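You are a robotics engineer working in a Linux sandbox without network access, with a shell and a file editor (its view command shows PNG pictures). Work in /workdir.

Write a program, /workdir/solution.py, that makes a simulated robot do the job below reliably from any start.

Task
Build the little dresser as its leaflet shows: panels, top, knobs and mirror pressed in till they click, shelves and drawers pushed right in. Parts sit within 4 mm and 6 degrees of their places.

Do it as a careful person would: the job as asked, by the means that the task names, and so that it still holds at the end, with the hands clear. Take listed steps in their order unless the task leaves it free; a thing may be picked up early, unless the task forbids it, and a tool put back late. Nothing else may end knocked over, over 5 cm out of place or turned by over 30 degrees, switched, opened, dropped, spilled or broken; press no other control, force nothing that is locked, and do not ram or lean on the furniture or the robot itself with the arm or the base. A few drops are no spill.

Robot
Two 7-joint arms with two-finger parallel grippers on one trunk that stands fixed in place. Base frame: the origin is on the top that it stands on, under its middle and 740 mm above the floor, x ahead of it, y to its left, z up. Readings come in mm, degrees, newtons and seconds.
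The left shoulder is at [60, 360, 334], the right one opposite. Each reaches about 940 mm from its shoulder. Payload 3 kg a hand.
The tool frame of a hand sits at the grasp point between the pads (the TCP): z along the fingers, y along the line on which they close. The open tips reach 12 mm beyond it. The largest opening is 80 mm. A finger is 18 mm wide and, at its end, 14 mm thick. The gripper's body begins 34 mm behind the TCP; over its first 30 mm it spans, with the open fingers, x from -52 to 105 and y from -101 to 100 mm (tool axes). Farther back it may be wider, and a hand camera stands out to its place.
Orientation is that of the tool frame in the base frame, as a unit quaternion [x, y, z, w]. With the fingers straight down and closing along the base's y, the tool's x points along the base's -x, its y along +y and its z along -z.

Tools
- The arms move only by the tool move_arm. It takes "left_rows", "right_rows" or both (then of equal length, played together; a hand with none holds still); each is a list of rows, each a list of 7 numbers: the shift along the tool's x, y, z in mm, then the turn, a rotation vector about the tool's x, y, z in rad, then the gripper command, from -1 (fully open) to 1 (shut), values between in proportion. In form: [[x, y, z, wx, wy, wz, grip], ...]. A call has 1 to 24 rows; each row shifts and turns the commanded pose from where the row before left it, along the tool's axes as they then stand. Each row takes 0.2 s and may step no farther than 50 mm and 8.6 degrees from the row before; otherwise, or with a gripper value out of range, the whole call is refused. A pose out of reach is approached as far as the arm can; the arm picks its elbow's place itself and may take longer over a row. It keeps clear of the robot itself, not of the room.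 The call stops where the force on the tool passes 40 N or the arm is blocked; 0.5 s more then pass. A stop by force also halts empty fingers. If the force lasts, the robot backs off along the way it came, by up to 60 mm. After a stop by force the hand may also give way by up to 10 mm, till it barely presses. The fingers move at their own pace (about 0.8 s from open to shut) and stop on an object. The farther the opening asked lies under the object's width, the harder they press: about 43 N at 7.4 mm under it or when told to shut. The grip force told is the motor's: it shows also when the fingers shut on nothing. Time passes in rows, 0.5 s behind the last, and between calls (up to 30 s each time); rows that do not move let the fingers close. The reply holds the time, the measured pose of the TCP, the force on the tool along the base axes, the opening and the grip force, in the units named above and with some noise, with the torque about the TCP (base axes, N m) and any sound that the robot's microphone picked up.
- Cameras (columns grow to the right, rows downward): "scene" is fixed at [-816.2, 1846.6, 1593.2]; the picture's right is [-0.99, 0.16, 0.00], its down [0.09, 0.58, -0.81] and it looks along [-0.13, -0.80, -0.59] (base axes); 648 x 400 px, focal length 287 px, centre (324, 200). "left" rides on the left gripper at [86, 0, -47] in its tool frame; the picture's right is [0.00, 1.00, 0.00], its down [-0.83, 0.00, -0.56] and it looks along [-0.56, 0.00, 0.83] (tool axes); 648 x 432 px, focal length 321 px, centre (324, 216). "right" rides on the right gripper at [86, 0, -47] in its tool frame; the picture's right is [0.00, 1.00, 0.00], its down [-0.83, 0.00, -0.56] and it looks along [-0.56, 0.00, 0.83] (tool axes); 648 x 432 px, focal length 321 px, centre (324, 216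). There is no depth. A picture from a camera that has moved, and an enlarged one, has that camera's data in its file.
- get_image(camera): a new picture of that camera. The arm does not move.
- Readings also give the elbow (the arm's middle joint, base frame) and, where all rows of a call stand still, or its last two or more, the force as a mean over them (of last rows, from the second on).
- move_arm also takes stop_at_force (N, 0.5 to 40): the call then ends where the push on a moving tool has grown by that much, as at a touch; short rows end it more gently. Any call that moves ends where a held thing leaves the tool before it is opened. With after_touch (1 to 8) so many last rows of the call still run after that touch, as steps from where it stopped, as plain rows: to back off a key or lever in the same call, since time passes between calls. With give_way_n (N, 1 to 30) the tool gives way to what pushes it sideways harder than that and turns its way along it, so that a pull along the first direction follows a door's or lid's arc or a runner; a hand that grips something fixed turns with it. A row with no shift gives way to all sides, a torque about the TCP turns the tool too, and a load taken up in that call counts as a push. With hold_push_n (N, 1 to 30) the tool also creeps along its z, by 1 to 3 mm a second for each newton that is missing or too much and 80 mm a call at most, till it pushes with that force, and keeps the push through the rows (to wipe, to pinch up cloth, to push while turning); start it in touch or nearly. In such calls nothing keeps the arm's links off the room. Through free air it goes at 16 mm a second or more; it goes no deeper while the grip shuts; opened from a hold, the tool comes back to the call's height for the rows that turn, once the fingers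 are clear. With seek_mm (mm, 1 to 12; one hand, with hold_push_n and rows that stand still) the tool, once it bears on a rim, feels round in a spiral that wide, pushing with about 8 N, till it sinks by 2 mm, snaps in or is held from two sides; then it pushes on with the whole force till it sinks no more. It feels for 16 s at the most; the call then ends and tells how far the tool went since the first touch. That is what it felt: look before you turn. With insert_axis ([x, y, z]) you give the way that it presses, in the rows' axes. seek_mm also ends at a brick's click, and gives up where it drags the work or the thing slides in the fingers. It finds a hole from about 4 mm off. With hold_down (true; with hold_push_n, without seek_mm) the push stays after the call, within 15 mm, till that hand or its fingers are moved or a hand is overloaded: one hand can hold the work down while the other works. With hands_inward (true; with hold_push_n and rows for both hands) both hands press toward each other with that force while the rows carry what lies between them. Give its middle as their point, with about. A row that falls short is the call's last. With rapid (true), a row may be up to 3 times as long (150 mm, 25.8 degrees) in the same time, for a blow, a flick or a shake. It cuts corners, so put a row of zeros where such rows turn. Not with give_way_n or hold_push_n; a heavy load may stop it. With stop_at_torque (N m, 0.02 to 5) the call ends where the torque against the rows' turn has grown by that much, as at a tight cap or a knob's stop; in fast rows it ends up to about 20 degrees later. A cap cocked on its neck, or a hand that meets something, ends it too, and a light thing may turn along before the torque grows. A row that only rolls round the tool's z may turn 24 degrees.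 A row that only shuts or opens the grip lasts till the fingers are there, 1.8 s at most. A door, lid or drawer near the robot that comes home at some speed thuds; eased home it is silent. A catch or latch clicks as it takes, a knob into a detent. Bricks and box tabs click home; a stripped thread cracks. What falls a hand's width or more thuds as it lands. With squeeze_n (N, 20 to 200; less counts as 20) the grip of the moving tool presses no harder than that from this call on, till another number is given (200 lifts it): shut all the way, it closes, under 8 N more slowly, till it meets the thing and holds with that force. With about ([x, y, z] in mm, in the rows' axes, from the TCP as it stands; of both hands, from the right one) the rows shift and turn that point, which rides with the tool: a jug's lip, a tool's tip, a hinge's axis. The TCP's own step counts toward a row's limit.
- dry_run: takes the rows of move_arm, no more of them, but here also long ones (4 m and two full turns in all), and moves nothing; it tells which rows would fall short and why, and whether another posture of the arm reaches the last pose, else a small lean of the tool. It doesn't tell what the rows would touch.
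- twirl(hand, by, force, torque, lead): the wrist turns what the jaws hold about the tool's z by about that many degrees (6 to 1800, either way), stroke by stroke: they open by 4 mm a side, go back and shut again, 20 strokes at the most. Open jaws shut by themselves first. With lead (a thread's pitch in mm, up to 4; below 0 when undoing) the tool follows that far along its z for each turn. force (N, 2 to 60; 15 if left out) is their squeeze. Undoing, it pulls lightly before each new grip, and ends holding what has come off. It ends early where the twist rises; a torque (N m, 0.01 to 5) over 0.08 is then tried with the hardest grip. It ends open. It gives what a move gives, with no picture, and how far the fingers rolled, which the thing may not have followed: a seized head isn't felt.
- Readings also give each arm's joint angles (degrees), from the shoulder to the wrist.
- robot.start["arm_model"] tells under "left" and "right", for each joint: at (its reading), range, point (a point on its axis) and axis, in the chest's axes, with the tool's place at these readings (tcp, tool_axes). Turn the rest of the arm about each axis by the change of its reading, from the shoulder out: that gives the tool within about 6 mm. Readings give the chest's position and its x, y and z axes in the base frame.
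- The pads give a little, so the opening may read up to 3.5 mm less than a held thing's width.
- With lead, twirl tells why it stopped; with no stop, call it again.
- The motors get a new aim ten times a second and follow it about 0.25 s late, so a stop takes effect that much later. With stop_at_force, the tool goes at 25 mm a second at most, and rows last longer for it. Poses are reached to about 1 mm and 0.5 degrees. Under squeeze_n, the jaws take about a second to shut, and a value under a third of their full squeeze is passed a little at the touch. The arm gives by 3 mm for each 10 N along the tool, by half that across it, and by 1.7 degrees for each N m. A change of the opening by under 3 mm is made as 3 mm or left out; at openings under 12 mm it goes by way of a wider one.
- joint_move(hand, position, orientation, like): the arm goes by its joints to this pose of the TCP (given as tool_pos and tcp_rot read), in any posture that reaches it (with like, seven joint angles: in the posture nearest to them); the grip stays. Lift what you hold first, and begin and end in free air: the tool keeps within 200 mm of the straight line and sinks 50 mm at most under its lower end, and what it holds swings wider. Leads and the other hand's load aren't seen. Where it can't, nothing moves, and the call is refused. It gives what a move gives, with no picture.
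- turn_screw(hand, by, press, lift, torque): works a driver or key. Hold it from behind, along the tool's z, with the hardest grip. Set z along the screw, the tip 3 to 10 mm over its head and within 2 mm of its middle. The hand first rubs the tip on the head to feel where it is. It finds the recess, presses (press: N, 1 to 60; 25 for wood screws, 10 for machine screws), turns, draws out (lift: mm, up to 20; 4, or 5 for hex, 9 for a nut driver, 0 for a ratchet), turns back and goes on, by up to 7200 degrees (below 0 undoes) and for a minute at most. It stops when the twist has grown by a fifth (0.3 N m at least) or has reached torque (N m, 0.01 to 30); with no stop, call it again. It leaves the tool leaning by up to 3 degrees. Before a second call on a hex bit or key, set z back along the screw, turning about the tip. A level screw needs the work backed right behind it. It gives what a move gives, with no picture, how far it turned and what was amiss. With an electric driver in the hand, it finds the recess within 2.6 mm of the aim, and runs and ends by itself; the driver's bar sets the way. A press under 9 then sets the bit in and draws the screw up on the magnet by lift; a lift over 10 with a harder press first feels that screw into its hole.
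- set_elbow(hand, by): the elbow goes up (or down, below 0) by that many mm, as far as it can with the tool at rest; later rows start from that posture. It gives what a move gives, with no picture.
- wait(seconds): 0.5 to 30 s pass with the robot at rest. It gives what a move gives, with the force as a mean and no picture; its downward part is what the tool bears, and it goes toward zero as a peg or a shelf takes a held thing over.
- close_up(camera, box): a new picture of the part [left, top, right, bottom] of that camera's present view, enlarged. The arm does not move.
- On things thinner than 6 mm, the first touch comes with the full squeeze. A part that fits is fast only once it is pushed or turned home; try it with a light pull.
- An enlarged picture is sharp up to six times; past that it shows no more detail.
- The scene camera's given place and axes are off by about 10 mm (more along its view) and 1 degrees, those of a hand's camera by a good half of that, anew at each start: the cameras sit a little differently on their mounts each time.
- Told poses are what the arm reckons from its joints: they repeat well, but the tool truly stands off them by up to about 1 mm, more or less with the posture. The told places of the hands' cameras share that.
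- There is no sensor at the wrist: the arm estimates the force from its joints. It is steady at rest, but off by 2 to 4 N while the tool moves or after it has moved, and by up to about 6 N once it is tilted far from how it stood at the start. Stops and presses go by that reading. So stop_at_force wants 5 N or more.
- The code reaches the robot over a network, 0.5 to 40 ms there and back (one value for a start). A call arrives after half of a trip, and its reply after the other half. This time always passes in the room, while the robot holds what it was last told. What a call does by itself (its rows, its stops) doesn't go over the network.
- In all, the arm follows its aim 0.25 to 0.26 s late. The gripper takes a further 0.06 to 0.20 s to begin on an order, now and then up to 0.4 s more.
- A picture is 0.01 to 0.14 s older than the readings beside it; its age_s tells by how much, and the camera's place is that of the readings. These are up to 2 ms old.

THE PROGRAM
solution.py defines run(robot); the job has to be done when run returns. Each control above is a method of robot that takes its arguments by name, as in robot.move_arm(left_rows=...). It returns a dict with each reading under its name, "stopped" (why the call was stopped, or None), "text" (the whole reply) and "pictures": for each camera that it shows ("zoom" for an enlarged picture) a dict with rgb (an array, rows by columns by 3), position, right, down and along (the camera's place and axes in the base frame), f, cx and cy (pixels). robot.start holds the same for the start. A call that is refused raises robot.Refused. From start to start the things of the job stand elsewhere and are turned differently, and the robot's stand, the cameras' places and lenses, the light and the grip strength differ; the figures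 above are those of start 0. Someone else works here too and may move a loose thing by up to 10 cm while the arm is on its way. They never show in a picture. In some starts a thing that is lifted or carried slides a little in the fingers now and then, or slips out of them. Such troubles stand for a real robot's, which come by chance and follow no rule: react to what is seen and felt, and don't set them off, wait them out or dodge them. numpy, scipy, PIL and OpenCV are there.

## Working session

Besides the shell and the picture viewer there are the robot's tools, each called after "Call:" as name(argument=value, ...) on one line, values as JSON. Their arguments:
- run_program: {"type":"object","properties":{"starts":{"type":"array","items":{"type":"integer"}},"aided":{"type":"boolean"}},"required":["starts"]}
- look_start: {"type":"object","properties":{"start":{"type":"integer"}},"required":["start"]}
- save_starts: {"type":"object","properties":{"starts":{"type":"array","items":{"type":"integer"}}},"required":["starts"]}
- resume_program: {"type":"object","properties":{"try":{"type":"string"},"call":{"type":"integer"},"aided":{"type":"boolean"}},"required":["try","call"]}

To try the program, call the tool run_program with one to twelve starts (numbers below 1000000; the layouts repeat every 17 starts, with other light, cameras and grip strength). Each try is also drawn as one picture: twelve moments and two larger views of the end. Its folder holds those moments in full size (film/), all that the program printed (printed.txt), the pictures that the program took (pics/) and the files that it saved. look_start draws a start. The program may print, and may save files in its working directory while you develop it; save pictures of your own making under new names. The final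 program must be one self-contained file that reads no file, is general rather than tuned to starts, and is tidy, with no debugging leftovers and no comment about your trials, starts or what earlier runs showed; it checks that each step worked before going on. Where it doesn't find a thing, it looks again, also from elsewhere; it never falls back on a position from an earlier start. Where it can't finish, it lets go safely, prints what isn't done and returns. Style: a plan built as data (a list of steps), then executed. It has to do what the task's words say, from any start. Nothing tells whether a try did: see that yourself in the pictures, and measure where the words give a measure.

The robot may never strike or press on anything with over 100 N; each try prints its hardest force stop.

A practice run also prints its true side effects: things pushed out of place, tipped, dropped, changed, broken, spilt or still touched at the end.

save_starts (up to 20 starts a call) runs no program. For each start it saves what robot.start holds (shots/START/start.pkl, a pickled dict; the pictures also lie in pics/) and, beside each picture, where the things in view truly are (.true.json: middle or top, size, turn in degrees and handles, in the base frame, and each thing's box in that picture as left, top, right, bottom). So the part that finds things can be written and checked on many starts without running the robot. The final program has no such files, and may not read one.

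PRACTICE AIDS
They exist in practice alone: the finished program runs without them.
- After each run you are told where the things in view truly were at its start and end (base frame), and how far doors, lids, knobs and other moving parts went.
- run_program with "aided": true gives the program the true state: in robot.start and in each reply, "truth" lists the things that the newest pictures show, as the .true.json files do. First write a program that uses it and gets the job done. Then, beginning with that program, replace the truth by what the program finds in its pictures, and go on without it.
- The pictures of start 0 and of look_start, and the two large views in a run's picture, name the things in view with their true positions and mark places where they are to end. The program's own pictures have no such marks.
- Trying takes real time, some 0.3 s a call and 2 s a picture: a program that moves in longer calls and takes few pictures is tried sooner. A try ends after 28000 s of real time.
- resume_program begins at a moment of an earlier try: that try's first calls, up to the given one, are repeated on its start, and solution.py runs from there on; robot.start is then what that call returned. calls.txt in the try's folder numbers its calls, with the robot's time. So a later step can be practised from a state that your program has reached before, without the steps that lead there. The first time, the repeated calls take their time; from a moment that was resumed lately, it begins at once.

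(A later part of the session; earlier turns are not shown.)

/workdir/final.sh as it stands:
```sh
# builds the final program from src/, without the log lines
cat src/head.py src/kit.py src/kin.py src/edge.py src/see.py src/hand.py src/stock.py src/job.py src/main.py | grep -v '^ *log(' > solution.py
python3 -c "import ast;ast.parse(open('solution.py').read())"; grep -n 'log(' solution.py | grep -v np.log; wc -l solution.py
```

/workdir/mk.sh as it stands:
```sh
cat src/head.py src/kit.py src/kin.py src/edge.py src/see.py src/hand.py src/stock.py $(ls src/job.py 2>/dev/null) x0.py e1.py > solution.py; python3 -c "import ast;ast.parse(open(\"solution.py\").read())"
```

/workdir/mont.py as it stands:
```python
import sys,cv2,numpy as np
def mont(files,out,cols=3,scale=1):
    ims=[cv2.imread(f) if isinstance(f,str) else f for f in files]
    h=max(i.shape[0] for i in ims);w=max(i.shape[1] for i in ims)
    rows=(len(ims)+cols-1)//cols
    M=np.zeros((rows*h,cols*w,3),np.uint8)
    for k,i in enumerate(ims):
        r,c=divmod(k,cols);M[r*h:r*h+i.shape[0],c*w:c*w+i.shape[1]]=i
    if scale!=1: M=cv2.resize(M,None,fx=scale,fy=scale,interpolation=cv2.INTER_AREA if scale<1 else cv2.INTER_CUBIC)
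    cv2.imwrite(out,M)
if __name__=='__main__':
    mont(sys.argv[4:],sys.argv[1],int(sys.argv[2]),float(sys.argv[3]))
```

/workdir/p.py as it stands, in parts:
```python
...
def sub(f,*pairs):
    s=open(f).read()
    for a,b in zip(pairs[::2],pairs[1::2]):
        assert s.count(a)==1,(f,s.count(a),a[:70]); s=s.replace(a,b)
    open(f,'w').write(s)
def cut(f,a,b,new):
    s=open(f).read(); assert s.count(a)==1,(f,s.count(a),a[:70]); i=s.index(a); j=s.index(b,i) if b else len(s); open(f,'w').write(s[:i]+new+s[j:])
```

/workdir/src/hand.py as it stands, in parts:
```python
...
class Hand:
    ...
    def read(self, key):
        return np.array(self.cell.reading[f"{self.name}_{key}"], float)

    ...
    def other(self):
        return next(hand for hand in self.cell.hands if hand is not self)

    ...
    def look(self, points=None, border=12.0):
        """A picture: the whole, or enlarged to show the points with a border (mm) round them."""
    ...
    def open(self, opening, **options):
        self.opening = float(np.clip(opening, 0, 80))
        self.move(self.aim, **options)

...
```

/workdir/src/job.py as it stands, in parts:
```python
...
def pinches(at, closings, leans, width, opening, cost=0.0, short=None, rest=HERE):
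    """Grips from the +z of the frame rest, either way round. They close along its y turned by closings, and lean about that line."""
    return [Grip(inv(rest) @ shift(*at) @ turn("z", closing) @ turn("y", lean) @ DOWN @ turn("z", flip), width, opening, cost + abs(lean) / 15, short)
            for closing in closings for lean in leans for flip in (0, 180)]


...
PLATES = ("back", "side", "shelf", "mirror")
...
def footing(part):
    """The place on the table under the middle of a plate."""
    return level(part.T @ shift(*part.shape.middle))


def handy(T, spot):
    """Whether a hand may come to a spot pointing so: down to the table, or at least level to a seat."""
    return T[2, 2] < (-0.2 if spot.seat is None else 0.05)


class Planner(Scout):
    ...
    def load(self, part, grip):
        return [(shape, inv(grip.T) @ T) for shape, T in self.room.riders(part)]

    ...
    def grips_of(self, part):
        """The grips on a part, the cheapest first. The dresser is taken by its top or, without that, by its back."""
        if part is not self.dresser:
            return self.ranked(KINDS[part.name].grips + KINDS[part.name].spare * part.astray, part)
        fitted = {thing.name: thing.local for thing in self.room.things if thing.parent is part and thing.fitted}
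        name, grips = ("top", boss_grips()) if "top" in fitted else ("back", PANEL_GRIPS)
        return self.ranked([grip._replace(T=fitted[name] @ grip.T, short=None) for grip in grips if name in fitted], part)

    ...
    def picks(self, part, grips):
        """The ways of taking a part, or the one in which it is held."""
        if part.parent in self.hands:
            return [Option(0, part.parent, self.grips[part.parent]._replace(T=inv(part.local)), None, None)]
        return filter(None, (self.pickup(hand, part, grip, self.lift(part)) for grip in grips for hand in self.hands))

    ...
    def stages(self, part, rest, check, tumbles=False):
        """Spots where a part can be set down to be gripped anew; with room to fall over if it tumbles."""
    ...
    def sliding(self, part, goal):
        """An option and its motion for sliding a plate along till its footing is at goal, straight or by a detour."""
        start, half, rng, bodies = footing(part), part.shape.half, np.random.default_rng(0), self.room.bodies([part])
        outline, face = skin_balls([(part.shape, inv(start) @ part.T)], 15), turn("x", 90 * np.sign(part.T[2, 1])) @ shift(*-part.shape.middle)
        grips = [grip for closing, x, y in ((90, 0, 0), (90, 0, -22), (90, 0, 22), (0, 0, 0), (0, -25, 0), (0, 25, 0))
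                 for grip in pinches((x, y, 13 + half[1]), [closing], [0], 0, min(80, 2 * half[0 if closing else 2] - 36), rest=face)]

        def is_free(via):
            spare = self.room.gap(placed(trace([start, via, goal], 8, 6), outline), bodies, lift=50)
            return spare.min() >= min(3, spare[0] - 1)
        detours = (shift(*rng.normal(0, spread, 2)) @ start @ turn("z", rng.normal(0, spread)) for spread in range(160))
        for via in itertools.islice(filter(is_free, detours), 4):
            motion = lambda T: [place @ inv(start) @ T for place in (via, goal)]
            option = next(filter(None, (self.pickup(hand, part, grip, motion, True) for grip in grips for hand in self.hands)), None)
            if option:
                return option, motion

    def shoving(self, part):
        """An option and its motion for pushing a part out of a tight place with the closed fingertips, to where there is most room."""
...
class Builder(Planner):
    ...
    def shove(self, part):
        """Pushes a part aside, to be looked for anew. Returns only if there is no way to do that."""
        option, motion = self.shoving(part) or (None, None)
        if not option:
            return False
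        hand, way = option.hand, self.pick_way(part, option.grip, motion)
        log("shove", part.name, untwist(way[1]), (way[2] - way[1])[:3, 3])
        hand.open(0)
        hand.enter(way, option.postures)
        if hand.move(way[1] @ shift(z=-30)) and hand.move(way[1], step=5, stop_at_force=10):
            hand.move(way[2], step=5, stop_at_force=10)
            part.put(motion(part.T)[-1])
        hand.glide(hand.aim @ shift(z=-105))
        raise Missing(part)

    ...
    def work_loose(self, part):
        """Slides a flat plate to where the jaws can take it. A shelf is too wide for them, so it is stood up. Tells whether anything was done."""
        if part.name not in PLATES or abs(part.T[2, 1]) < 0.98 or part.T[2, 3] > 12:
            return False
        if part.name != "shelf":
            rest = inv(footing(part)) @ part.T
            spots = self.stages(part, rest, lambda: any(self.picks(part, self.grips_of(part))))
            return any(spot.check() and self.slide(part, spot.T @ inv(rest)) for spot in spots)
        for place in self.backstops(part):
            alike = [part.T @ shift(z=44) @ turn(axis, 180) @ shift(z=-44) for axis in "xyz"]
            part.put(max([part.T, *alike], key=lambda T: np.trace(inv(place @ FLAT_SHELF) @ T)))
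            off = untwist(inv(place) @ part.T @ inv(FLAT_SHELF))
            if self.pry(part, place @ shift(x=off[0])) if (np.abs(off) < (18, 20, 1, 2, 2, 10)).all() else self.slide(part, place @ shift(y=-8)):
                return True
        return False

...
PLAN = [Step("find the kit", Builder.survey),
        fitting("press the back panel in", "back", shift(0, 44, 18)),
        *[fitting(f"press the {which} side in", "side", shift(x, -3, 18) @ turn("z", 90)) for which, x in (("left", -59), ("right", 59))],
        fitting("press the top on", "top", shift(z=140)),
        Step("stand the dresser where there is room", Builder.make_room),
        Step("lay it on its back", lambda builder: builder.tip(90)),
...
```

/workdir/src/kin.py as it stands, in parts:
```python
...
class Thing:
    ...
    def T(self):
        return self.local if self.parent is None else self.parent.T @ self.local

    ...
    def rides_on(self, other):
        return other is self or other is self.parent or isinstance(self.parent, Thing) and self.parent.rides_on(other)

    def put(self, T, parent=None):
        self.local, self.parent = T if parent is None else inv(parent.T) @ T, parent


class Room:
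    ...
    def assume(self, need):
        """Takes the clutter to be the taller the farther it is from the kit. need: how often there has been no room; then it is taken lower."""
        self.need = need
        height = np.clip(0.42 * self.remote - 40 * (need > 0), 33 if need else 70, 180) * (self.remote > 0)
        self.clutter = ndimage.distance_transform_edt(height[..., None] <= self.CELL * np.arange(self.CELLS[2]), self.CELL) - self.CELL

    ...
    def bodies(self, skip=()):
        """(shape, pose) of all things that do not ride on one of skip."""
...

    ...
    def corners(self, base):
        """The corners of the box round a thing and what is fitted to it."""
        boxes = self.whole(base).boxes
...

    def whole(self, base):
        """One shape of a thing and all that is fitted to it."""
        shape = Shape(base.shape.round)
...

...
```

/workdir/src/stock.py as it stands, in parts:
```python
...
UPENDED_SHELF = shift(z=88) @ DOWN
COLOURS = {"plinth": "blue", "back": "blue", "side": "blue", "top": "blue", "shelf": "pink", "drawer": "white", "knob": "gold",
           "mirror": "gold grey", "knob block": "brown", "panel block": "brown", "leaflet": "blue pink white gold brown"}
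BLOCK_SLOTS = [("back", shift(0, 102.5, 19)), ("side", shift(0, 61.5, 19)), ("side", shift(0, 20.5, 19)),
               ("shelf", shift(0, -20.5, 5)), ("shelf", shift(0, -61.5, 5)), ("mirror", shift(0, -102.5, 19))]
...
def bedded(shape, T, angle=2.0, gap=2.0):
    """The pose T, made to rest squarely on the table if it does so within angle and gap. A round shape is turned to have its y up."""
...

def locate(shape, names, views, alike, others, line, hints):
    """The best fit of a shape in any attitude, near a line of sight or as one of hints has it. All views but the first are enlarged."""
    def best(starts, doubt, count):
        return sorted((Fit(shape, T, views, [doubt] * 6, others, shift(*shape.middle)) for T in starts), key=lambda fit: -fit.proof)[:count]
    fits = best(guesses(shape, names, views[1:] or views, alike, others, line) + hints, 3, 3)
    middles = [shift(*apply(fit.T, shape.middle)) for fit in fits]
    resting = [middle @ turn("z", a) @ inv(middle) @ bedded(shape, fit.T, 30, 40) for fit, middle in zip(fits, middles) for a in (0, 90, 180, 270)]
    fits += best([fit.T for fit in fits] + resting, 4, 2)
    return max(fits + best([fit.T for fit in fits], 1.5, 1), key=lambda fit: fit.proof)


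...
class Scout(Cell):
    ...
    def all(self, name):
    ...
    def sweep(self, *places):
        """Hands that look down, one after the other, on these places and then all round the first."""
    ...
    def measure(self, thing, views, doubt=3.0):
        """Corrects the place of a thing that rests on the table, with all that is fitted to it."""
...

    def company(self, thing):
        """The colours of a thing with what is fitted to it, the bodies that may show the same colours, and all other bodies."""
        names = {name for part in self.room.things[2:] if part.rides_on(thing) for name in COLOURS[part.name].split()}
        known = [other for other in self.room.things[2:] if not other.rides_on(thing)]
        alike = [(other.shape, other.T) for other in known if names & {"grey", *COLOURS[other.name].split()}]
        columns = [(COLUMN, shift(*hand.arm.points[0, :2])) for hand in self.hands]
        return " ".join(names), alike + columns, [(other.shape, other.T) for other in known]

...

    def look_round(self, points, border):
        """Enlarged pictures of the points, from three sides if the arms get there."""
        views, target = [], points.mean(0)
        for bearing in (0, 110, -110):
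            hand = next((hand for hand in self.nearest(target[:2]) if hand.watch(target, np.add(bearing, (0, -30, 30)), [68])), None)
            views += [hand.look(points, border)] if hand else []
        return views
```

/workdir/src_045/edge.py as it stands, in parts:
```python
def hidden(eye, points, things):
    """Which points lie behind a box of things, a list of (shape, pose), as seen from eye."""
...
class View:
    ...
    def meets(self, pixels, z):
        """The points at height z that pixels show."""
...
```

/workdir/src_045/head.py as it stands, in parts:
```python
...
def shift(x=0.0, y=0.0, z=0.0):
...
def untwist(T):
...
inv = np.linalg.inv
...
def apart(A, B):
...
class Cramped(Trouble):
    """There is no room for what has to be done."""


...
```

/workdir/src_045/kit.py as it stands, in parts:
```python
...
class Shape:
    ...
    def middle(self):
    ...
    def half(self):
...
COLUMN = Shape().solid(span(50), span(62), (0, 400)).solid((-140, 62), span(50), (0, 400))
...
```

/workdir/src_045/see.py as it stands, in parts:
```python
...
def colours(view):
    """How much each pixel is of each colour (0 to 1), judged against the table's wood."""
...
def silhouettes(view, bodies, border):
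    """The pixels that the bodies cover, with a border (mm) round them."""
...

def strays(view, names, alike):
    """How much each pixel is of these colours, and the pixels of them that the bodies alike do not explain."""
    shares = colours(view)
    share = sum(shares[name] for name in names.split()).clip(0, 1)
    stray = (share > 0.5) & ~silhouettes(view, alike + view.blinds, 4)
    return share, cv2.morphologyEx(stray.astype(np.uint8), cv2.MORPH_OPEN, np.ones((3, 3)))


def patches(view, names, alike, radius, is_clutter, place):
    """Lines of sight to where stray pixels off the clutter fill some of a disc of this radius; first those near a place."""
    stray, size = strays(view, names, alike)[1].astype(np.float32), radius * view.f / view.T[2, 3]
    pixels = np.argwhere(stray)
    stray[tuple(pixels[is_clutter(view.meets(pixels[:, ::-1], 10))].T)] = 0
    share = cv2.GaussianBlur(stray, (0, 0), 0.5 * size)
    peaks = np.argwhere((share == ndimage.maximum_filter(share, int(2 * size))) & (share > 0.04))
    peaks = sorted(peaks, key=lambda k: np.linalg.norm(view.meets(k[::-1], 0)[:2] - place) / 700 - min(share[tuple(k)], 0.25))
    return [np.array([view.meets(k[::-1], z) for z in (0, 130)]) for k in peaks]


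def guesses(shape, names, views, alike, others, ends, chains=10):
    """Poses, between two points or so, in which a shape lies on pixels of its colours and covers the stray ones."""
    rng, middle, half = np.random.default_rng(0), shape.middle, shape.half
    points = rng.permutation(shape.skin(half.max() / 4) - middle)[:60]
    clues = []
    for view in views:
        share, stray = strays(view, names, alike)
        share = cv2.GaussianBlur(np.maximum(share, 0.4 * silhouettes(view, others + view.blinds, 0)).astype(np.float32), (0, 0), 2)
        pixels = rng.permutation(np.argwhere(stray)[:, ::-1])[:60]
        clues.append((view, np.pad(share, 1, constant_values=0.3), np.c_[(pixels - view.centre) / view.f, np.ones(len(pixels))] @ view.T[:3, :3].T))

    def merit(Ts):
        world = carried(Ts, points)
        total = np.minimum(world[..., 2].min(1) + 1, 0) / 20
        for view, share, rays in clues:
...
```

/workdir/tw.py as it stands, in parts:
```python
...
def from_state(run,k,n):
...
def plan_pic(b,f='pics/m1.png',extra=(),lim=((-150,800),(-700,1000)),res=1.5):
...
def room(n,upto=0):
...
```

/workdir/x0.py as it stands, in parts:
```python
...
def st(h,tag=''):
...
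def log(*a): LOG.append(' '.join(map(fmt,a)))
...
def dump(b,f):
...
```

```bash
cd /workdir && cat x0.py e1.py off.py rs.sh st.sh sm.sh t10.py; cat p.py; cat ov.py
```

```text
# ---- experiment helpers
import pickle,time
np.set_printoptions(precision=2,suppress=True,linewidth=200)
def st(h,tag=''):
    l=h.cell.reading
    extra=[x for x in l['text'].split('\n') if not any(x.startswith(p) for p in('left','right','chest','head','clock','stops so'))]
    print(tag,l['clock'],h.T[:3,3],'F',h.read('ft_force'),'M',h.read('moment'),'w',h.width,[e[:60] for e in extra])
def keep(v,tag): pickle.dump({k:x for k,x in v.__dict__.items() if k not in('tone','blinds')}|{'blinds':[(s.boxes,T) for s,T in v.blinds]},open(tag+'.pkl','wb')); return v
CAMERA=pose((86,0,-47),np.array([[0,1,0],[-0.8265,0,-0.563],[-0.563,0,0.8265]]).T)
def watch(h,target,dist,az,el):
    a,e=np.radians([az,el]); al=np.array([np.cos(a)*np.cos(e),np.sin(a)*np.cos(e),-np.sin(e)]); rt=np.array([np.sin(a),-np.cos(a),0])
    o=[]
    for roll in (0,90,180,270):
        T=pose(np.array(target)-dist*al,np.array([rt,np.cross(al,rt),al]).T)@turn('z',roll)@inv(CAMERA); T[:3,:3]=Rot.from_matrix(T[:3,:3]).as_matrix()
        if h.fits([T,T],h.opening,margin=20)>0: o+=[(c+(roll>0),q,T) for c,q in h.postures([T],beside=h.other.q)[:1]]
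    if not o: print('cannot watch'); return False
    c,q,T=min(o,key=lambda x:x[0]); h.enter([T],[(c,q)],beside=1); return True
_call=Cell.call
DROP={}; COUNT={}; DRNG=[np.random.default_rng(0)]
def inject(s,control,kw):
    for h in s.hands:
        p=h.held
        if not p: COUNT.pop(h,None); continue
        if not DROP.get(p.name) or not (h.name+'_rows' in kw or kw.get('hand')==h.name): continue
        COUNT[h]=COUNT.get(h,DRNG[0].integers(1,5))-1
        if COUNT[h]>0: continue
        DROP[p.name]-=1; key=h.name+'_rows'
        if key in kw and len(kw[key])>2: _call(s,control,**{**kw,key:kw[key][:DRNG[0].integers(2,len(kw[key])+1)]})
        g=1-min(80,h.width+14)/40; log('INJECT',p.name,untwist(p.T))
        _call(s,'move_arm',**{key:[[0]*6+[g]]*5}); r=_call(s,'move_arm',**{key:[[0]*6+[1]]*5}); s.reading=r=dict(r,stopped='injected'); return r
def _c(s,control,**kw):
    try:
        r=inject(s,control,kw)
        if r: return r
        r=_call(s,control,**kw)
        if r['stopped']: log('  STOP',r['clock'],r['stopped'][:130].replace('the readings are from after the stop',''),kw.get('stop_at_force'),*[x for h in s.hands if h.name+'_rows' in kw for x in (np.degrees(h.q),untwist(h.T),h.read('ft_force'))])
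        odd=[x for x in r['text'].split('\n') if not any(x.startswith(p) for p in('left','right','chest','head','clock','stop','heard: snap'))]
        if odd and control!='joint_move': log('  TEXT',r['clock'],[x[:150] for x in odd])
        return r
    except s.robot.Refused as e:
        log('  REFUSED',control,str(e)[:60],{k:np.round(v,2).tolist() if k!='hand' else v for k,v in kw.items() if 'rows' not in k},[np.round(np.degrees(h.q)).tolist() for h in s.hands]); raise
Cell.call=_c
def fmt(x):
    if isinstance(x,(float,np.floating)): return f'{x:.2f}'
    if isinstance(x,np.ndarray): return '['+' '.join(f'{v:.1f}' for v in x.ravel())+']'
    return str(x)
LOG=[]
def log(*a): LOG.append(' '.join(map(fmt,a)))
NPIC=[0]; _look=Hand.look
def _l(s,*a,**k):
    v=_look(s,*a,**k); NPIC[0]+=1; v.model=[(t.name,t.T) for t in s.room.things[2:]]; keep(v,f'v{NPIC[0]:03d}'); log('  pic',NPIC[0]); return v
Hand.look=_l
def dump(b,f):
    ts=b.room.things; ix=lambda p:None if p is None else p.name if isinstance(p,Hand) else ts.index(p)
    pickle.dump(dict(things=[(t.name,t.local,ix(t.parent),t.fitted) for t in ts],astray=[t.astray for t in ts],remote=b.room.remote,hands=[(h.mount,h.tint,h.camera,h.opening,h.aim) for h in b.hands],clock=b.reading['clock'],reading={k:v for k,v in b.reading.items() if k not in('pictures','truth')}),open(f,'wb'))
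def restore(b,f):
    d=pickle.load(open(f,'rb')); b.room.remote=d['remote'] if 'remote' in d else 150.*(d['clutter'][...,0]<=0); b.room.assume(0)
    for n,T,p,fi in d['things'][2:]: b.add(n,T).fitted=fi
    for t,(n,T,p,fi) in zip(b.room.things,d['things']): t.parent=None if p is None else b.room.things[p] if isinstance(p,int) else b.hands[p=='right']
    b.dresser=b.all('plinth')[0]
    for t,a in zip(b.room.things,d.get('astray',[])): t.astray=a
    for h,x in zip(b.hands,d['hands']): h.mount,h.tint,h.camera,h.opening,h.aim=x
    return d
import os,json,traceback,signal
def _alarm(*a): raise RuntimeError('too slow')
def run(robot):
    cfg=json.load(open('/workdir/cfg.json')); b=Builder(robot); first=0; k=-1
    DROP.update(cfg.get('drop',{})); DRNG[0]=np.random.default_rng(int(abs(robot.start['left_tool_pos'][0])*10)+cfg.get('seed',0))
    if robot.start['clock']>1: first=cfg['step']; restore(b,cfg['state'])
    try:
        for k,step in [(k,PLAN[k]) for k in cfg.get('steps',range(len(PLAN))) if first<=k<=cfg.get('last',99)]:
            try: signal.signal(signal.SIGALRM,_alarm); signal.alarm(900)
            except ValueError: pass
            t=time.process_time(); log('==',k,step.words); ok=b.attempt(step); dump(b,f'state{k+1}.pkl'); log('done',k,ok,'clock',b.reading['clock'],'cpu',time.process_time()-t); flush()
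            if not ok: print('FAILED',k); b.give_up(); break
        if os.path.exists('/workdir/exp.py'): exec(open('/workdir/exp.py').read(),globals()|{'b':b})
    except Trouble as e: log('TROUBLE',e); print('TROUBLE',k,e)
    except Exception: print(traceback.format_exc()[-900:])
    try: signal.alarm(0)
    except ValueError: pass
    flush()
def flush(): open('log.txt','w').write('\n'.join(LOG))
import pickle,time
exec(''.join(open(f'/workdir/src/{n}.py').read() for n in('head','kit','kin','edge','see','hand','stock','job'))+open('/workdir/x0.py').read()+open('/workdir/dbg.py').read())
class Fake:
    class Refused(Exception): pass
    def __init__(s,n): s.start=pickle.load(open(f'/workdir/shots/{n}/start.pkl','rb'))
exec(open('/workdir/tw.py').read())
# sh rs.sh RUN STEP LAST -> writes cfg.json, prints call number
d=$(ls -d /workdir/runs/$1*/ | head -1)
python3 - "$d" $2 $3 <<'P'
import sys,json,pickle
d,k,last=sys.argv[1],int(sys.argv[2]),int(sys.argv[3])
st=pickle.load(open(d+f'state{k}.pkl','rb')); json.dump(dict(step=k,last=last,state=d+f'state{k}.pkl'),open('/workdir/cfg.json','w'))
L=[l.split() for l in open(d+'calls.txt') if l.strip() and l.split()[0].isdigit()]
print(d.split('/')[-2],st['clock'],[l for l in L if abs(float(l[1])-st['clock'])<0.06])
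P
sh mk.sh
# sh st.sh RUN STEP [width] -> log of one step
sh lg.sh $1 | sed -n "/^== $2 /,/^done $2 /p" | sed 's/stopped in row \([0-9]*\) (\([lr]\)[a-z]* hand): the force on the tool changed.*row.s lin[e]*/row\1\2/; s/; the commanded pose is now the measured one//' | cut -c1-${3:-170}
# sh sm.sh RUN -> short summary of each try
for d in runs/$1*/; do echo "$(basename $d): $(awk '/^done/{k=$2;ok=$3;c=$5} END{print "step",k,ok,c}' $d/log.txt)"; awk '/^  pic/{p=$2} /^==/{s=$2} /^TROUBLE|^LOST|pop|thud|crack|^seek/{l=substr($0,1,110); if(l!=last) print "   ",s,"#"p,l; last=l}' $d/log.txt | head -${2:-14}; done
exec(open('off.py').read())
import sys
b=from_state(sys.argv[1],int(sys.argv[2]),int(sys.argv[1].split('start')[1])%17); b.room.assume(False)
ex=[]
for part in b.loose('shelf'):
    if not part.astray: continue
    print('shelf',untwist(footing(part)).round(),part.T[2].round(2),'picks',len(list(itertools.islice(b.picks(part,b.grips_of(part)),3))))
    t=time.time(); ps=list(b.backstops(part)); print([untwist(p).round()[[0,1,5]] for p in ps],time.time()-t)
    ex+=[(SHELF,p@FLAT_SHELF) for p in ps]
    b.slide=lambda part,goal:print('  ',untwist(goal).round()[[0,1,5]],bool(b.sliding(part,goal)))
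    if abs(part.T[2,1])>0.5: b.work_loose(part)
plan_pic(b,extra=ex,lim=((50,800),(-200,750)))
import sys
def sub(f,*pairs):
    s=open(f).read()
    for a,b in zip(pairs[::2],pairs[1::2]):
        assert s.count(a)==1,(f,s.count(a),a[:70]); s=s.replace(a,b)
    open(f,'w').write(s)
def cut(f,a,b,new):
    s=open(f).read(); assert s.count(a)==1,(f,s.count(a),a[:70]); i=s.index(a); j=s.index(b,i) if b else len(s); open(f,'w').write(s[:i]+new+s[j:])
# python3 ov.py cols scale RUN:N[:raw]...  -> overlay of the model as it was before each picture's fit
exec(open('off.py').read())
import sys
from mont import mont
ims=[]
for a in sys.argv[3:]:
    run,n,*names=a.split(':'); v=getv(run.replace('_','_start'),f'v{int(n):03d}')
    things=[(SHAPES[m],T) for m,T in v.model if m!='leaflet' and m in SHAPES]
    ims.append(v.rgb[...,::-1].copy() if names==['raw'] else draw(v,things))
mont(ims,'pics/m1.png',int(sys.argv[1]),float(sys.argv[2]))
```

```bash
cd /workdir && cat tw.py dbg.py | head -90; cat > t12.py <<'E'
exec(open('off.py').read())
import sys
b=from_state(sys.argv[1],int(sys.argv[2]),int(sys.argv[1].split('start')[1])%17); b.room.assume(2)
for part in b.room.things:
    if not part.astray or part.fitted: continue
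    print(part.name,untwist(footing(part)).round(),part.T[2].round(2),'picks',len(list(itertools.islice(b.picks(part,b.grips_of(part)),3))))
    t=time.time(); r=b.shoving(part); print('shove',bool(r),time.time()-t)
plan_pic(b,lim=((50,800),(-200,750)))
E
for a in "054_start5 9" "054_start7 9" "054_start15 18"; do python3 t12.py $a; done
```

```text
# room from truth (development only)
def truth_world(c,truth):
    W={}; cnt={}
    def add(n,s,T,par=None):
        W[n]=Thing(n,s,T,W.get(par)); c.room.things.append(W[n])
    g=lambda s:[t for t in truth if t['name']==s]
    P=lambda t,a=0:shift(*t['centre'][:2])@turn('z',t['yaw']+a)
    add('plinth',PLINTH,P(g('dresser plinth')[0])); add('top',TOP,P(g('dresser top')[0]))
    b=g('back panel')[0]; add('block',PANEL_BLOCK,P(b)@shift(y=-102.5))
    add('back',BACK,shift(0,102.5,19),'block'); add('side0',SIDE,shift(0,61.5,19),'block'); add('side1',SIDE,shift(0,20.5,19),'block')
    add('mirror',MIRROR,shift(0,-102.5,19),'block'); add('shelf0',SHELF,shift(0,-20.5,5),'block'); add('shelf1',SHELF,shift(0,-61.5,5),'block')
    for k,t in enumerate(g('little drawer')): add(f'drawer{k}',DRAWER,P(t)@turn('x',90)@shift(z=44.35))
    add('kb',KNOB_BLOCK,P(g('knob block')[0]))
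    for k,t in enumerate(g('drawer knob')): add(f'knob{k}',KNOB,P(t)@(shift(z=17) if t['tilt']<30 else shift(z=8)@turn('x',90)@shift(z=-3.6)))
    for k,t in enumerate(truth):
        if 'leaflet' in t['name']: add(f'leaflet{k}',LEAFLET,P(t))
        elif any(s in t['name'] for s in('tray','divider','cup','ball','column')):
            sz=t['size']
            if 'tray' in t['name']: add(f'c{k}',Shape().solid(span(85),span(60),(0,30)),P(t))
            else: add(f'c{k}',Shape().solid(span(sz[0]/2),span(sz[1]/2),(0,t['foot_top_z'][1])),P(t))
    return W
class FakeD:
    class Refused(Exception): pass
    def __init__(s,n):
        from vd import data
        s.d=data(n); s.start=s.d['start']
def dview(d,tag,mount=np.eye(4),tint=None):
    p=d['pics'][tag]; l=p['last']; h=p['hand']; T=pose(l[h+'_tool_pos'],Rot.from_quat(l[h+'_tcp_rot']).as_matrix())
    told=told_pose(p); cam=inv(pose(d['start'][h+'_tool_pos'],Rot.from_quat(d['start'][h+'_tcp_rot']).as_matrix()))@told_pose(d['start']['pictures'][h]); told[:3,3]=T[:3,3]-told[:3,:3]@inv(cam)[:3,3]
    v=View(p,told,mount,[(FINGER,T@turn('z',a)@shift(y=l[h+'_grip_width']/2)) for a in(0,180)],tint); v.tool=T; v.width=l[h+'_grip_width']; return v
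def survey_views(d,M={'l':np.eye(4),'r':np.eye(4)}):
    out=[]
    for s,tags in(('l',('lS0','lS1','lS2')),('r',('rS0','rS1'))):
        vs=[dview(d,t,M[s]) for t in tags if t in d['pics']]; t=table_tint(vs)
        for v in vs: v.tint=t
        out+=vs
    return out
def from_state(run,k,n):
    import glob
    f=glob.glob(f'/workdir/runs/{run}/state{k}.pkl')[0]; b=Builder(Fake(n)); d=restore(b,f); b.reading=d['reading']; return b
def plan_pic(b,f='pics/m1.png',extra=(),lim=((-150,800),(-700,1000)),res=1.5):
    W,H=int((lim[1][1]-lim[1][0])/res),int((lim[0][1]-lim[0][0])/res); im=np.full((H,W,3),235,np.uint8)
    px=lambda p:np.c_[(lim[1][1]-p[:,1])/res,(lim[0][1]-p[:,0])/res].astype(np.int32)
    for z,col in((2,(190,190,190)),(9,(150,150,150))):
        for i,j in np.argwhere(b.room.clutter[:,:,z]<=0): cv2.circle(im,tuple(map(int,px(np.array([[Room.CORNER[0]+5*i,Room.CORNER[1]+5*j]]))[0])),2,col,-1)
    for s,T,col in [(t.shape,t.T,(0,0,200) if t.root is b.dresser else (120,60,0)) for t in b.room.things]+[(s,T,(0,160,0)) for s,T in extra]:
        for box in s.boxes: cv2.polylines(im,[cv2.convexHull(px(apply(T,list(itertools.product(*box.T)))))],True,col,1)
    for h in b.hands:
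        for r in (100,400,650): cv2.circle(im,tuple(map(int,px(h.arm.points[:1])[0])),int(r/res),(0,200,200),1)
    if f: cv2.imwrite(f,im)
    return im
def room(n,upto=0):
    b=Builder(Fake(n)); restore(b,f'/workdir/rooms/{n}.pkl')
    for h in b.hands: b.reading[h.name+'_joint angles']=np.degrees(h.rest).tolist()
    for st in PLAN[:upto]:
        if st.part: p=next(p for p in b.all(st.part) if not p.fitted); p.local,p.parent,p.fitted=st.seat,b.dresser,True
    return b
def vroom(n):
    b=Builder(Fake(n)); restore(b,f'/workdir/rooms/v{n}.pkl')
    for h in b.hands: b.reading[h.name+'_joint angles']=np.degrees(h.rest).tolist()
    return b
def pick_table(b,part):
    out=[]
    for g in KINDS[part.name].grips:
        way=b.pick_way(part,g,b.lift(part))
        if min(T[2,3]+20 for T in way)<0 or way[0][2,2]>-0.2: continue
        h=b.hands[0]; s1=h.fits(way[:2],g.opening,[part.root]); s2=h.fits(way[1:],g.opening,[part.root],skip=[part])
        out.append(f"{np.degrees(np.arccos(-way[0][2,2])):.0f}:{min(s1,s2):.0f}"+(''.join(h.name[0].upper() for h in b.hands if h.postures(way,b.load(part,g))) if min(s1,s2)>0 else ''))
    print(part.name,part.T[:3,3],' '.join(out))
def best_picks(b,part,n=5):
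    out=[]
    for g in b.grips_of(part):
        way=b.pick_way(part,g,b.lift(part))
        if way[0][2,2]>-0.2: continue
        h=b.hands[0]; s=min(h.fits(way[:2],g.opening,[part.root]),h.fits(way[1:],g.opening,[part.root],skip=[part])); out.append((s,g,way))
    out.sort(key=lambda x:-x[0])
    print(part.name,part.T[:3,3],sum(s>0 for s,_,_ in out),'fit;',' '.join(f"{np.degrees(np.arccos(-w[0][2,2])):.0f}:{s:.1f}"+(''.join(h.name[0].upper() for h in b.hands if h.postures(w,b.load(part,g))) if s>0 else '') for s,g,w in out[:n])); return out
def draw(view,things,scale=1):
    im=cv2.resize(view.rgb[...,::-1].copy(),None,fx=scale,fy=scale,interpolation=cv2.INTER_CUBIC)
    for k,(shape,T) in enumerate(things):
        seen,px,n,J=outline(shape,T,view,[t for j,t in enumerate(things) if j!=k])
        for p in (px+0.5)*scale-0.5: cv2.circle(im,(int(round(p[0]*16)),int(round(p[1]*16))),14,(0,0,255),-1,cv2.LINE_AA,4)
    return im
def ortho(view,T,xr,yr,res=0.2):
    X,Y=np.meshgrid(np.arange(xr[0],xr[1],res),np.arange(yr[1],yr[0],-res))
    px=view.project(apply(T,np.stack([X,Y,0*X],-1))).astype(np.float32)
    return cv2.remap(view.rgb[...,::-1].copy(),px,None,cv2.INTER_CUBIC)
def scan(view,T,a,b,thr=0.3,wide=None):
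    """edge positions along segment a->b (part frame), as coordinates"""
    a,b=np.array(a,float),np.array(b,float)
shelf [386. 317.   0.   0.   0.  61.] [0.16 0.98 0.1  9.11] picks 0
shove False 0.993218183517456
shelf [443. 282.   0.   0.   0.  -3.] [-0.01 -1.    0.   20.99] picks 0
shove False 1.9561388492584229
mirror [622. 138.   0.   0.   0.  21.] [ 0.02 -1.   -0.05  5.77] picks 0
shove False 2.4335806369781494
```

```bash
cd /workdir && cat > t13.py <<'E'
exec(open('off.py').read())
from mont import mont
ims=[]
for run,k in (("054_start5",9),("054_start7",9),("054_start15",18)):
    b=from_state(run,k,int(run.split('start')[1])%17); b.room.assume(2)
    part=[p for p in b.room.things if p.astray and not p.fitted][0]
    c=footing(part)[:2,3]
    ims.append(plan_pic(b,None,extra=[(part.shape,part.T)],lim=((c[0]-220,c[0]+220),(c[1]-220,c[1]+220)),res=0.9))
mont(ims,'pics/m1.png',3,1)
E
python3 t13.py; ls runs/054_start5/ | head -5; ls runs/054_start5/film | tail -3
```

```text
calls.txt
film
film.png
log.txt
pics
09_399s.png
10_554s.png
11_636s.png
```

View /workdir/pics/m1.png

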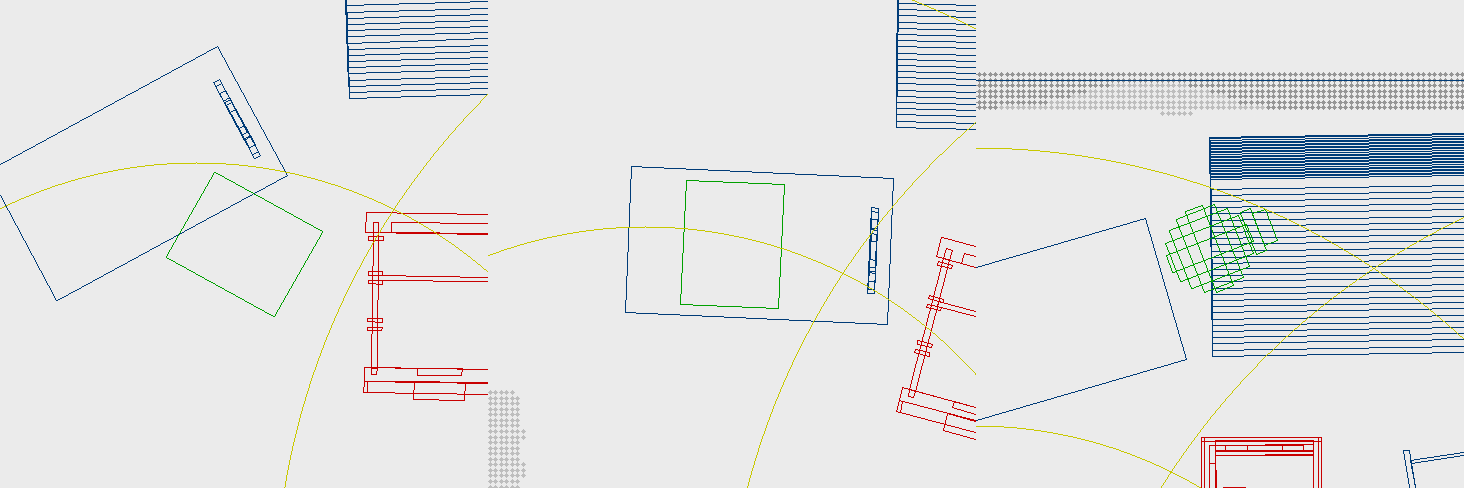

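```bash
cd /workdir && ls runs/053_start7/*.pkl | grep state; python3 t12.py 053_start7 8; python3 t12.py 053_start7 9 2>&1 | tail -3; sh sm.sh 053_start7 8
```

```text
runs/053_start7/state1.pkl
runs/053_start7/state2.pkl
runs/053_start7/state3.pkl
runs/053_start7/state4.pkl
runs/053_start7/state5.pkl
runs/053_start7/state6.pkl
runs/053_start7/state7.pkl
runs/053_start7/state8.pkl
shelf [441. 214.   0.   0.   0.  -3.] [ 0.01  0.52  0.85 18.66] picks 0
shove True 0.2799358367919922
    b=from_state(sys.argv[1],int(sys.argv[2]),int(sys.argv[1].split('start')[1])%17); b.room.assume(2)
  File "<string>", line 40, in from_state
IndexError: list index out of range
053_start7: step 7 False 545.40
    4 #37 TROUBLE the right arm does not get there
    4 #41 TROUBLE the top is not between the fingers
    4 #42 TROUBLE the top is not where it was
    7 #56 TROUBLE the right arm was stopped on its way
    7 #56 LOST shelf 0.00 ['heard: snap', 'heard: thud']
    7 #56 TROUBLE the shelf is not where it was
    7 #60 TROUBLE no grip gets the shelf to its place
```

```bash
cd /workdir && for d in runs/0[345]*/; do grep -q INJECT $d/log.txt 2>/dev/null && continue; [ -f $d/log.txt ] || continue; awk -v d=$(basename $d) '/^==/{s=$2} /^carry|^grip|^measure|^in hand|^entered|^set down|^aside|^tipped/{l=$1" "$2} /^LOST/{print d,"step",s,"after",l,"|",$2,$3} ' $d/log.txt; done | sort | uniq -c | head -70
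```

```text
      1 037_start8 step 2 after grip side | side 0.00
      1 038_start19 step 4 after grip top | top 7.40
      1 038_start24 step 10 after grip drawer | drawer 0.00
      1 038_start26 step 4 after grip top | top 0.00
      1 038_start27 step 6 after grip plinth | plinth 17.90
      1 041_start32 step 10 after grip drawer | drawer 12.60
      1 041_start32 step 11 after grip drawer | drawer 0.00
      1 041_start33 step 10 after grip drawer | drawer 0.00
      1 041_start33 step 6 after grip plinth | plinth 4.90
      1 041_start34 step 10 after grip drawer | drawer 0.00
```

```bash
cd /workdir && cp -r src src_054 && python3 - <<'E'
from p import *
sub('src/see.py',
'''def strays(view, names, alike):
    """How much each pixel is of these colours, and the pixels of them that the bodies alike do not explain."""
    shares = colours(view)
    share = sum(shares[name] for name in names.split()).clip(0, 1)
    stray = (share > 0.5) & ~silhouettes(view, alike + view.blinds, 4)
    return share, cv2.morphologyEx(stray.astype(np.uint8), cv2.MORPH_OPEN, np.ones((3, 3)))


def patches(view, names, alike, radius, is_clutter, place):
    """Lines of sight to where stray pixels off the clutter fill some of a disc of this radius; first those near a place."""
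    stray, size = strays(view, names, alike)[1].astype(np.float32), radius * view.f / view.T[2, 3]
''','''def strays(view, alike):
    """How much each pixel has the colours in alike, and the pixels that the bodies listed there for their colour do not explain."""
    shares = colours(view)
    stray = sum(shares[name] * ~silhouettes(view, bodies + view.blinds, 4) for name, bodies in alike.items()) > 0.5
    return sum(shares[name] for name in alike).clip(0, 1), cv2.morphologyEx(stray.astype(np.uint8), cv2.MORPH_OPEN, np.ones((3, 3)))


def sight(view, pixel, bodies):
    """The ends of the last stretch of a pixel's line of sight, before it meets the table or one of the bodies."""
    heights = np.arange(0, 200, 10)
    floor = heights[hidden(view.T[:3, 3], np.array([view.meets(pixel, z + 25) for z in heights]), bodies).argmin()]
    return np.array([view.meets(pixel, floor + z) for z in (0, 130)])


def patches(view, alike, others, radius, is_clutter, place):
    """Lines of sight to where stray pixels off the clutter fill some of a disc of this radius; first those near a place."""
    stray, size = strays(view, alike)[1].astype(np.float32), radius * view.f / view.T[2, 3]
''',
'''    return [np.array([view.meets(k[::-1], z) for z in (0, 130)]) for k in peaks]''','''    return [sight(view, k[::-1], others) for k in peaks]''',
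'def guesses(shape, names, views, alike, others, ends, chains=10):','def guesses(shape, views, alike, others, ends, chains=10):',
'share, stray = strays(view, names, alike)','share, stray = strays(view, alike)')
sub('src/stock.py',
'def locate(shape, names, views, alike, others, line, hints):','def locate(shape, views, alike, others, line, hints):',
'guesses(shape, names, views[1:]','guesses(shape, views[1:]')
cut('src/stock.py','    def company(self, thing):','    def look_round(','''    def alike(self, thing):
        """For each colour of a thing and what is fitted to it, the other bodies that may show that."""
        names = {name for part in self.room.things[2:] if part.rides_on(thing) for name in COLOURS[part.name].split()}
        known = [other for other in self.room.things[2:] if not other.rides_on(thing)]
        columns = [(COLUMN, shift(*hand.arm.points[0, :2])) for hand in self.hands]
        return {name: columns + [(other.shape, other.T) for other in known if name in ("grey", *COLOURS[other.name].split())] for name in names}

    def berths(self, thing):
        """The empty slots of the block and seats of the dresser into which a thing may have fallen."""
        places = [self.all("panel block")[0].T @ T for name, T in BLOCK_SLOTS if name == thing.name]
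        places += [self.dresser.T @ step.seat for step in PLAN if step.part == thing.name]
        return [T for T in places if all(other is thing or apart(T, other.T) > 12 for other in self.all(thing.name))]

    def find_again(self, thing, *places):
        """Looks for a thing that has been moved or dropped, where it was last and at these places."""
        shape, alike, others, tried = self.room.whole(thing), self.alike(thing), self.room.bodies([thing])[2:], []
        for hand, place in self.sweep(self.room.corners(thing).mean(0)[:2], *places):
            hand.open(hand.opening if hand.held else 80)
            view = hand.look(np.array([(*place, 0)]), 150 + 2 * shape.half.max())
            lines = patches(view, alike, others, shape.half.max(), self.room.is_clutter, place)
            for line in [line for line in lines if all(np.linalg.norm(line[0] - point) > shape.half.max() / 2 for point in tried)][:2]:
                tried.append(line[0])
                hints = [T for T in self.berths(thing) if apart(T, shift(*line[0])) < 120]
                fit = locate(shape, [view] + self.look_round(line, np.linalg.norm(shape.half) + 15), alike, others, line, hints)
                log("again", thing.name, line[0], len(fit.views), fit.score, fit.proof, untwist(fit.T))
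                if fit.score > 0.5 and fit.proof > 20:
                    upended = thing.name == "shelf" and fit.T[2, 2] < 0
                    thing.astray = True
                    return thing.put(bedded(shape, fit.T @ UPENDED_SHELF if upended else fit.T))
        raise Cramped(f"the {thing.name} is nowhere to be seen")

''')
sub('src/head.py','"""There is no room for what has to be done."""','"""There is no room for what has to be done or seen."""')
sub('src/job.py',
'''        grips = [grip for closing, x, y in ((90, 0, 0), (90, 0, -22), (90, 0, 22), (0, 0, 0), (0, -25, 0), (0, 25, 0))
                 for grip in pinches((x, y, 13 + half[1]), [closing], [0], 0, min(80, 2 * half[0 if closing else 2] - 36), rest=face)]
''','''        grips = [grip for closing, x, y in ((90, 0, 0), (90, 0, -22), (90, 0, 22), (0, 0, 0), (0, -25, 0), (0, 25, 0))
                 for grip in pinches((x, y, 13 + half[1]), [closing], [0], 0, min(80, 2 * half[0 if closing else 2] - 36) * is_flat(part), rest=face)]
''',
'''def handy(T, spot):''','''def flattened(part):
    """The pose of a plate if it lay flat on the table under its middle."""
    return bedded(part.shape, part.T, 35, 60)


def is_flat(part):
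    return apart(flattened(part), part.T) < 3 and abs(part.T[2, 1]) > 0.995


def handy(T, spot):''',
'''        part.put(motion(part.T)[-1])
        self.measure(part, [hand.look(self.room.corners(part), 25)])''','''        part.put(motion(flattened(part))[-1])
        self.measure(part, [hand.look(self.room.corners(part), 25)])''',
'''        if part.name not in PLATES or abs(part.T[2, 1]) < 0.98 or part.T[2, 3] > 12:
            return False
        if part.name != "shelf":
            rest = inv(footing(part)) @ part.T
            spots = self.stages(part, rest, lambda: any(self.picks(part, self.grips_of(part))))
''','''        if part.name not in PLATES or abs(flattened(part)[2, 1]) < 0.99:
            return False
        if part.name != "shelf" or not is_flat(part):
            rest = inv(footing(part)) @ flattened(part)
            spots = self.stages(part, rest, lambda: part.name == "shelf" or any(self.picks(part, self.grips_of(part))))
''',
'"""Slides a flat plate to where','"""Slides a lying plate to where')
E
cat > t14.py <<'E'
exec(open('off.py').read())
for run,k in (("054_start5",9),("054_start7",9),("054_start15",18)):
    b=from_state(run,k,int(run.split('start')[1])%17); b.room.assume(1)
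    part=[p for p in b.room.things if p.astray and not p.fitted][0]
    def sl(part,goal):
        r=b.sliding(part,goal); print('  ',untwist(goal).round()[[0,1,5]],bool(r)); return bool(r)
    b.slide=sl; t=time.time()
    print(run,is_flat(part),b.work_loose(part),time.time()-t)
E
python3 t14.py | tail -30; grep -n "company\|strays(\|locate(\|guesses(" t*.py | head
```

```text
   [220.  80. 135.] False
   [220. 140.  30.] False
   [220.  60.  90.] False
   [220.  80.  60.] False
   [420. 240.  45.] False
   [160. 100.  75.] False
   [160.  80. 105.] False
   [420. 240.  15.] False
   [320. 240.  -0.] False
   [340. 240. -30.] False
   [180. 100.  30.] False
   [160.  60. 135.] False
   [300. 240.  30.] False
   [300. 240.  60.] False
   [400. 240. -30.] False
   [360. 240.  30.] False
   [180.  60. 165.] False
   [420. 220. -60.] False
   [220. 140. 120.] False
   [400. 280.  75.] False
   [160. 120.  -0.] False
   [280. 220.  90.] False
   [120. 100.  45.] False
   [400. 300.  45.] False
   [160. 100. -30.] False
   [360. 280.  -0.] False
   [160.  80. -60.] False
   [ 180.   60. -165.] False
   [ 160.   60. -105.] False
054_start15 True False 196.46909308433533
t1.py:4:    stray, size = strays(view, names, alike)[1].astype(np.float32), radius * view.f / view.T[2, 3]
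t1.py:36:def locate(shape, names, views, alike, others, line):
t1.py:40:    fits = best(guesses(shape, names, views[1:] or views, alike, others, line), 3, 3)
t1.py:48:cut('src/stock.py','    def find_again(','    def look_round','''    def company(self, thing):
t1.py:58:        shape, (names, alike, others), tried = self.room.whole(thing), self.company(thing), []
t1.py:66:                fit = locate(shape, names, [view] + self.look_round(line, np.linalg.norm(shape.half) + 15), alike, others, line)
t11.py:6:    names,alike,others=b.company(part); slot=b.all('panel block')[0].T@BLOCK_SLOTS[-1][1]
t11.py:9:    if found: f=locate(MIRROR,names,vs,alike,others,found[0],[slot]); print('loc',round(f.score,2),round(f.proof),untwist(inv(slot)@f.T).round(1))
t3.py:7:    names,alike,others=b.company(part); shape=part.shape; place=apply(c['was'],shape.middle)[:2]
t3.py:11:    f=locate(shape,names,vs,alike,others,found[0]); cen=apply(bedded(shape,f.T),shape.middle)
```

```bash
cd /workdir && sed -i 's/,("054_start15",18))/)/' t14.py && python3 t14.py | tail -12
```

```text
   [560. 560. -15.] False
   [ 560.  540. -105.] False
   [ 140.   40. -105.] False
   [120.  60. -45.] False
   [600. 580.  75.] False
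   [140. 100. 120.] False
   [140.  60.  75.] False
   [520. 540. 120.] False
   [360. 300. -60.] True
054_start5 False True 82.43449139595032
   [600. 240. -90.] True
054_start7 False True 0.40390491485595703
```

```bash
cd /workdir && cat > rs2.py <<'E'
# python3 rs2.py RUN:K:STEP:LAST ... -> cfg with several resume points
import sys,json,pickle
out=[]
for a in sys.argv[1:]:
    run,k,step,last=a.split(':'); d=f'/workdir/runs/{run}/'; st=pickle.load(open(d+f'state{k}.pkl','rb'))
    L=[l.split() for l in open(d+'calls.txt') if l.strip() and l.split()[0].isdigit()]
    print(run,st['clock'],[l[:3] for l in L if abs(float(l[1])-st['clock'])<0.06])
    out.append(dict(clock=st['clock'],state=d+f'state{k}.pkl',step=int(step),last=int(last)))
json.dump(dict(resume=out),open('/workdir/cfg.json','w'))
E
python3 - <<'E'
from p import *
sub('e1.py',"    if robot.start['clock']>1: first","    if robot.start['clock']>1 and 'resume' in cfg: cfg=min(cfg['resume'],key=lambda c:abs(c['clock']-robot.start['clock']))\n    if robot.start['clock']>1: first")
E
for r in 054_start3 054_start13; do ls runs/$r/state*.pkl | tr '\n' ' ' | sed 's/runs[^ ]*\///g'; sh sm.sh $r 5; done
python3 rs2.py 054_start5:9:8:8 054_start7:9:8:8 053_start7:8:7:8; sh mk.sh
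```

```text
state1.pkl state17.pkl state2.pkl state3.pkl state4.pkl state5.pkl state6.pkl state7.pkl state8.pkl state9.pkl 054_start3: step 16 True 520.10
    5 #41 TROUBLE there is no room to lay the dresser down
    7 #47 TROUBLE the right arm was stopped on its way
    7 #47 LOST shelf 0.00 ['heard: snap', 'heard: thud']
    7 #47 TROUBLE the shelf is not where it was
    17 #59 TROUBLE the left hand did not get where it should
state1.pkl state17.pkl state2.pkl state3.pkl state4.pkl state5.pkl state6.pkl state7.pkl state8.pkl state9.pkl 054_start13: step 16 True 905.60
    3 #36 TROUBLE the side has slid in the fingers
    3 #41 seek 7.29 None
    3 #42 seek 8.71 None
    3 #43 seek 0.63 stopped in row 2 (left hand): it sank and bears again, or is held from two sides; the commanded pose
    7 #53 TROUBLE the right arm was stopped on its way
054_start5 598.2 [['486', '598.2', 's']]
054_start7 637.0 [['493', '637.0', 's']]
053_start7 545.4 [['420', '545.4', 's']]
```

Call:
resume_program(try="054_start5", call=486)

```text
start 5: the program ran to its end; ended at 721 s after 80 calls; force stops 0; side effects: none; picture: runs/055_start5/film.png
truly, at the start (base frame, mm): dresser plinth middle [319.0, 146.0, 9.0], turned -29.0 degrees; slide-in shelf middle [460.0, 395.0, 49.0], turned 29.0 degrees; slide-in shelf middle [480.0, 359.0, 49.0], turned 29.0 degrees; little drawer middle [423.0, 1.0, 19.0], turned -176.0 degrees; little drawer middle [256.0, -136.0, 19.0], turned -179.0 degrees; back panel middle [401.0, 503.0, 80.0], turned 29.0 degrees; side panel middle [421.0, 467.0, 80.0], turned -61.0 degrees; side panel middle [440.0, 431.0, 80.0], turned -61.0 degrees; dresser top middle [233.0, 455.0, 14.0], turned 167.0 degrees; drawer knob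 middle [480.0, -130.0, 20.0], turned -90.0 degrees; round mirror middle [499.0, 323.0, 57.0], turned 29.0 degrees; dresser leaflet middle [622.0, 15.0, 133.0], turned -88.0 degrees; panel block middle [450.0, 413.0, 10.0], turned -61.0 degrees; dish divider middle [265.0, 595.0, 35.0], turned -180.0 degrees; dish divider middle [265.0, 635.0, 35.0], turned -180.0 degrees; knob block middle [430.0, -130.0, 9.0], turned -90.0 degrees
truly, at the end (base frame, mm): dresser plinth middle [405.0, 141.0, 54.0], turned 90.0 degrees; slide-in shelf middle [355.0, 140.0, 57.0], turned -90.0 degrees; slide-in shelf middle [313.0, 141.0, 57.0], turned -90.0 degrees; little drawer middle [262.0, -20.0, 19.0], turned 178.0 degrees; little drawer middle [423.0, 1.0, 19.0], turned -176.0 degrees; little drawer middle [256.0, -136.0, 19.0], turned -179.0 degrees; back panel middle [335.0, 141.0, 10.0], turned 90.0 degrees; side panel middle [335.0, 200.0, 57.0], turned -90.0 degrees; side panel middle [335.0, 82.0, 57.0], turned -90.0 degrees; dresser top middle [259.0, 141.0, 54.0], turned 90.0 degrees; drawer knob middle [422.0, -98.0, 8.0], turned 4.0 degrees; round mirror middle [499.0, 323.0, 57.0], turned 29.0 degrees; knob block middle [430.0, -130.0, 9.0], turned -90.0 degrees; dresser leaflet middle [622.0, 15.0, 133.0], turned -88.0 degrees; panel block middle [450.0, 413.0, 10.0], turned -61.0 degrees
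slide shelf 2 in: no grip gets the shelf to its place
slide shelf 2 in: the shelf is not where it was
```

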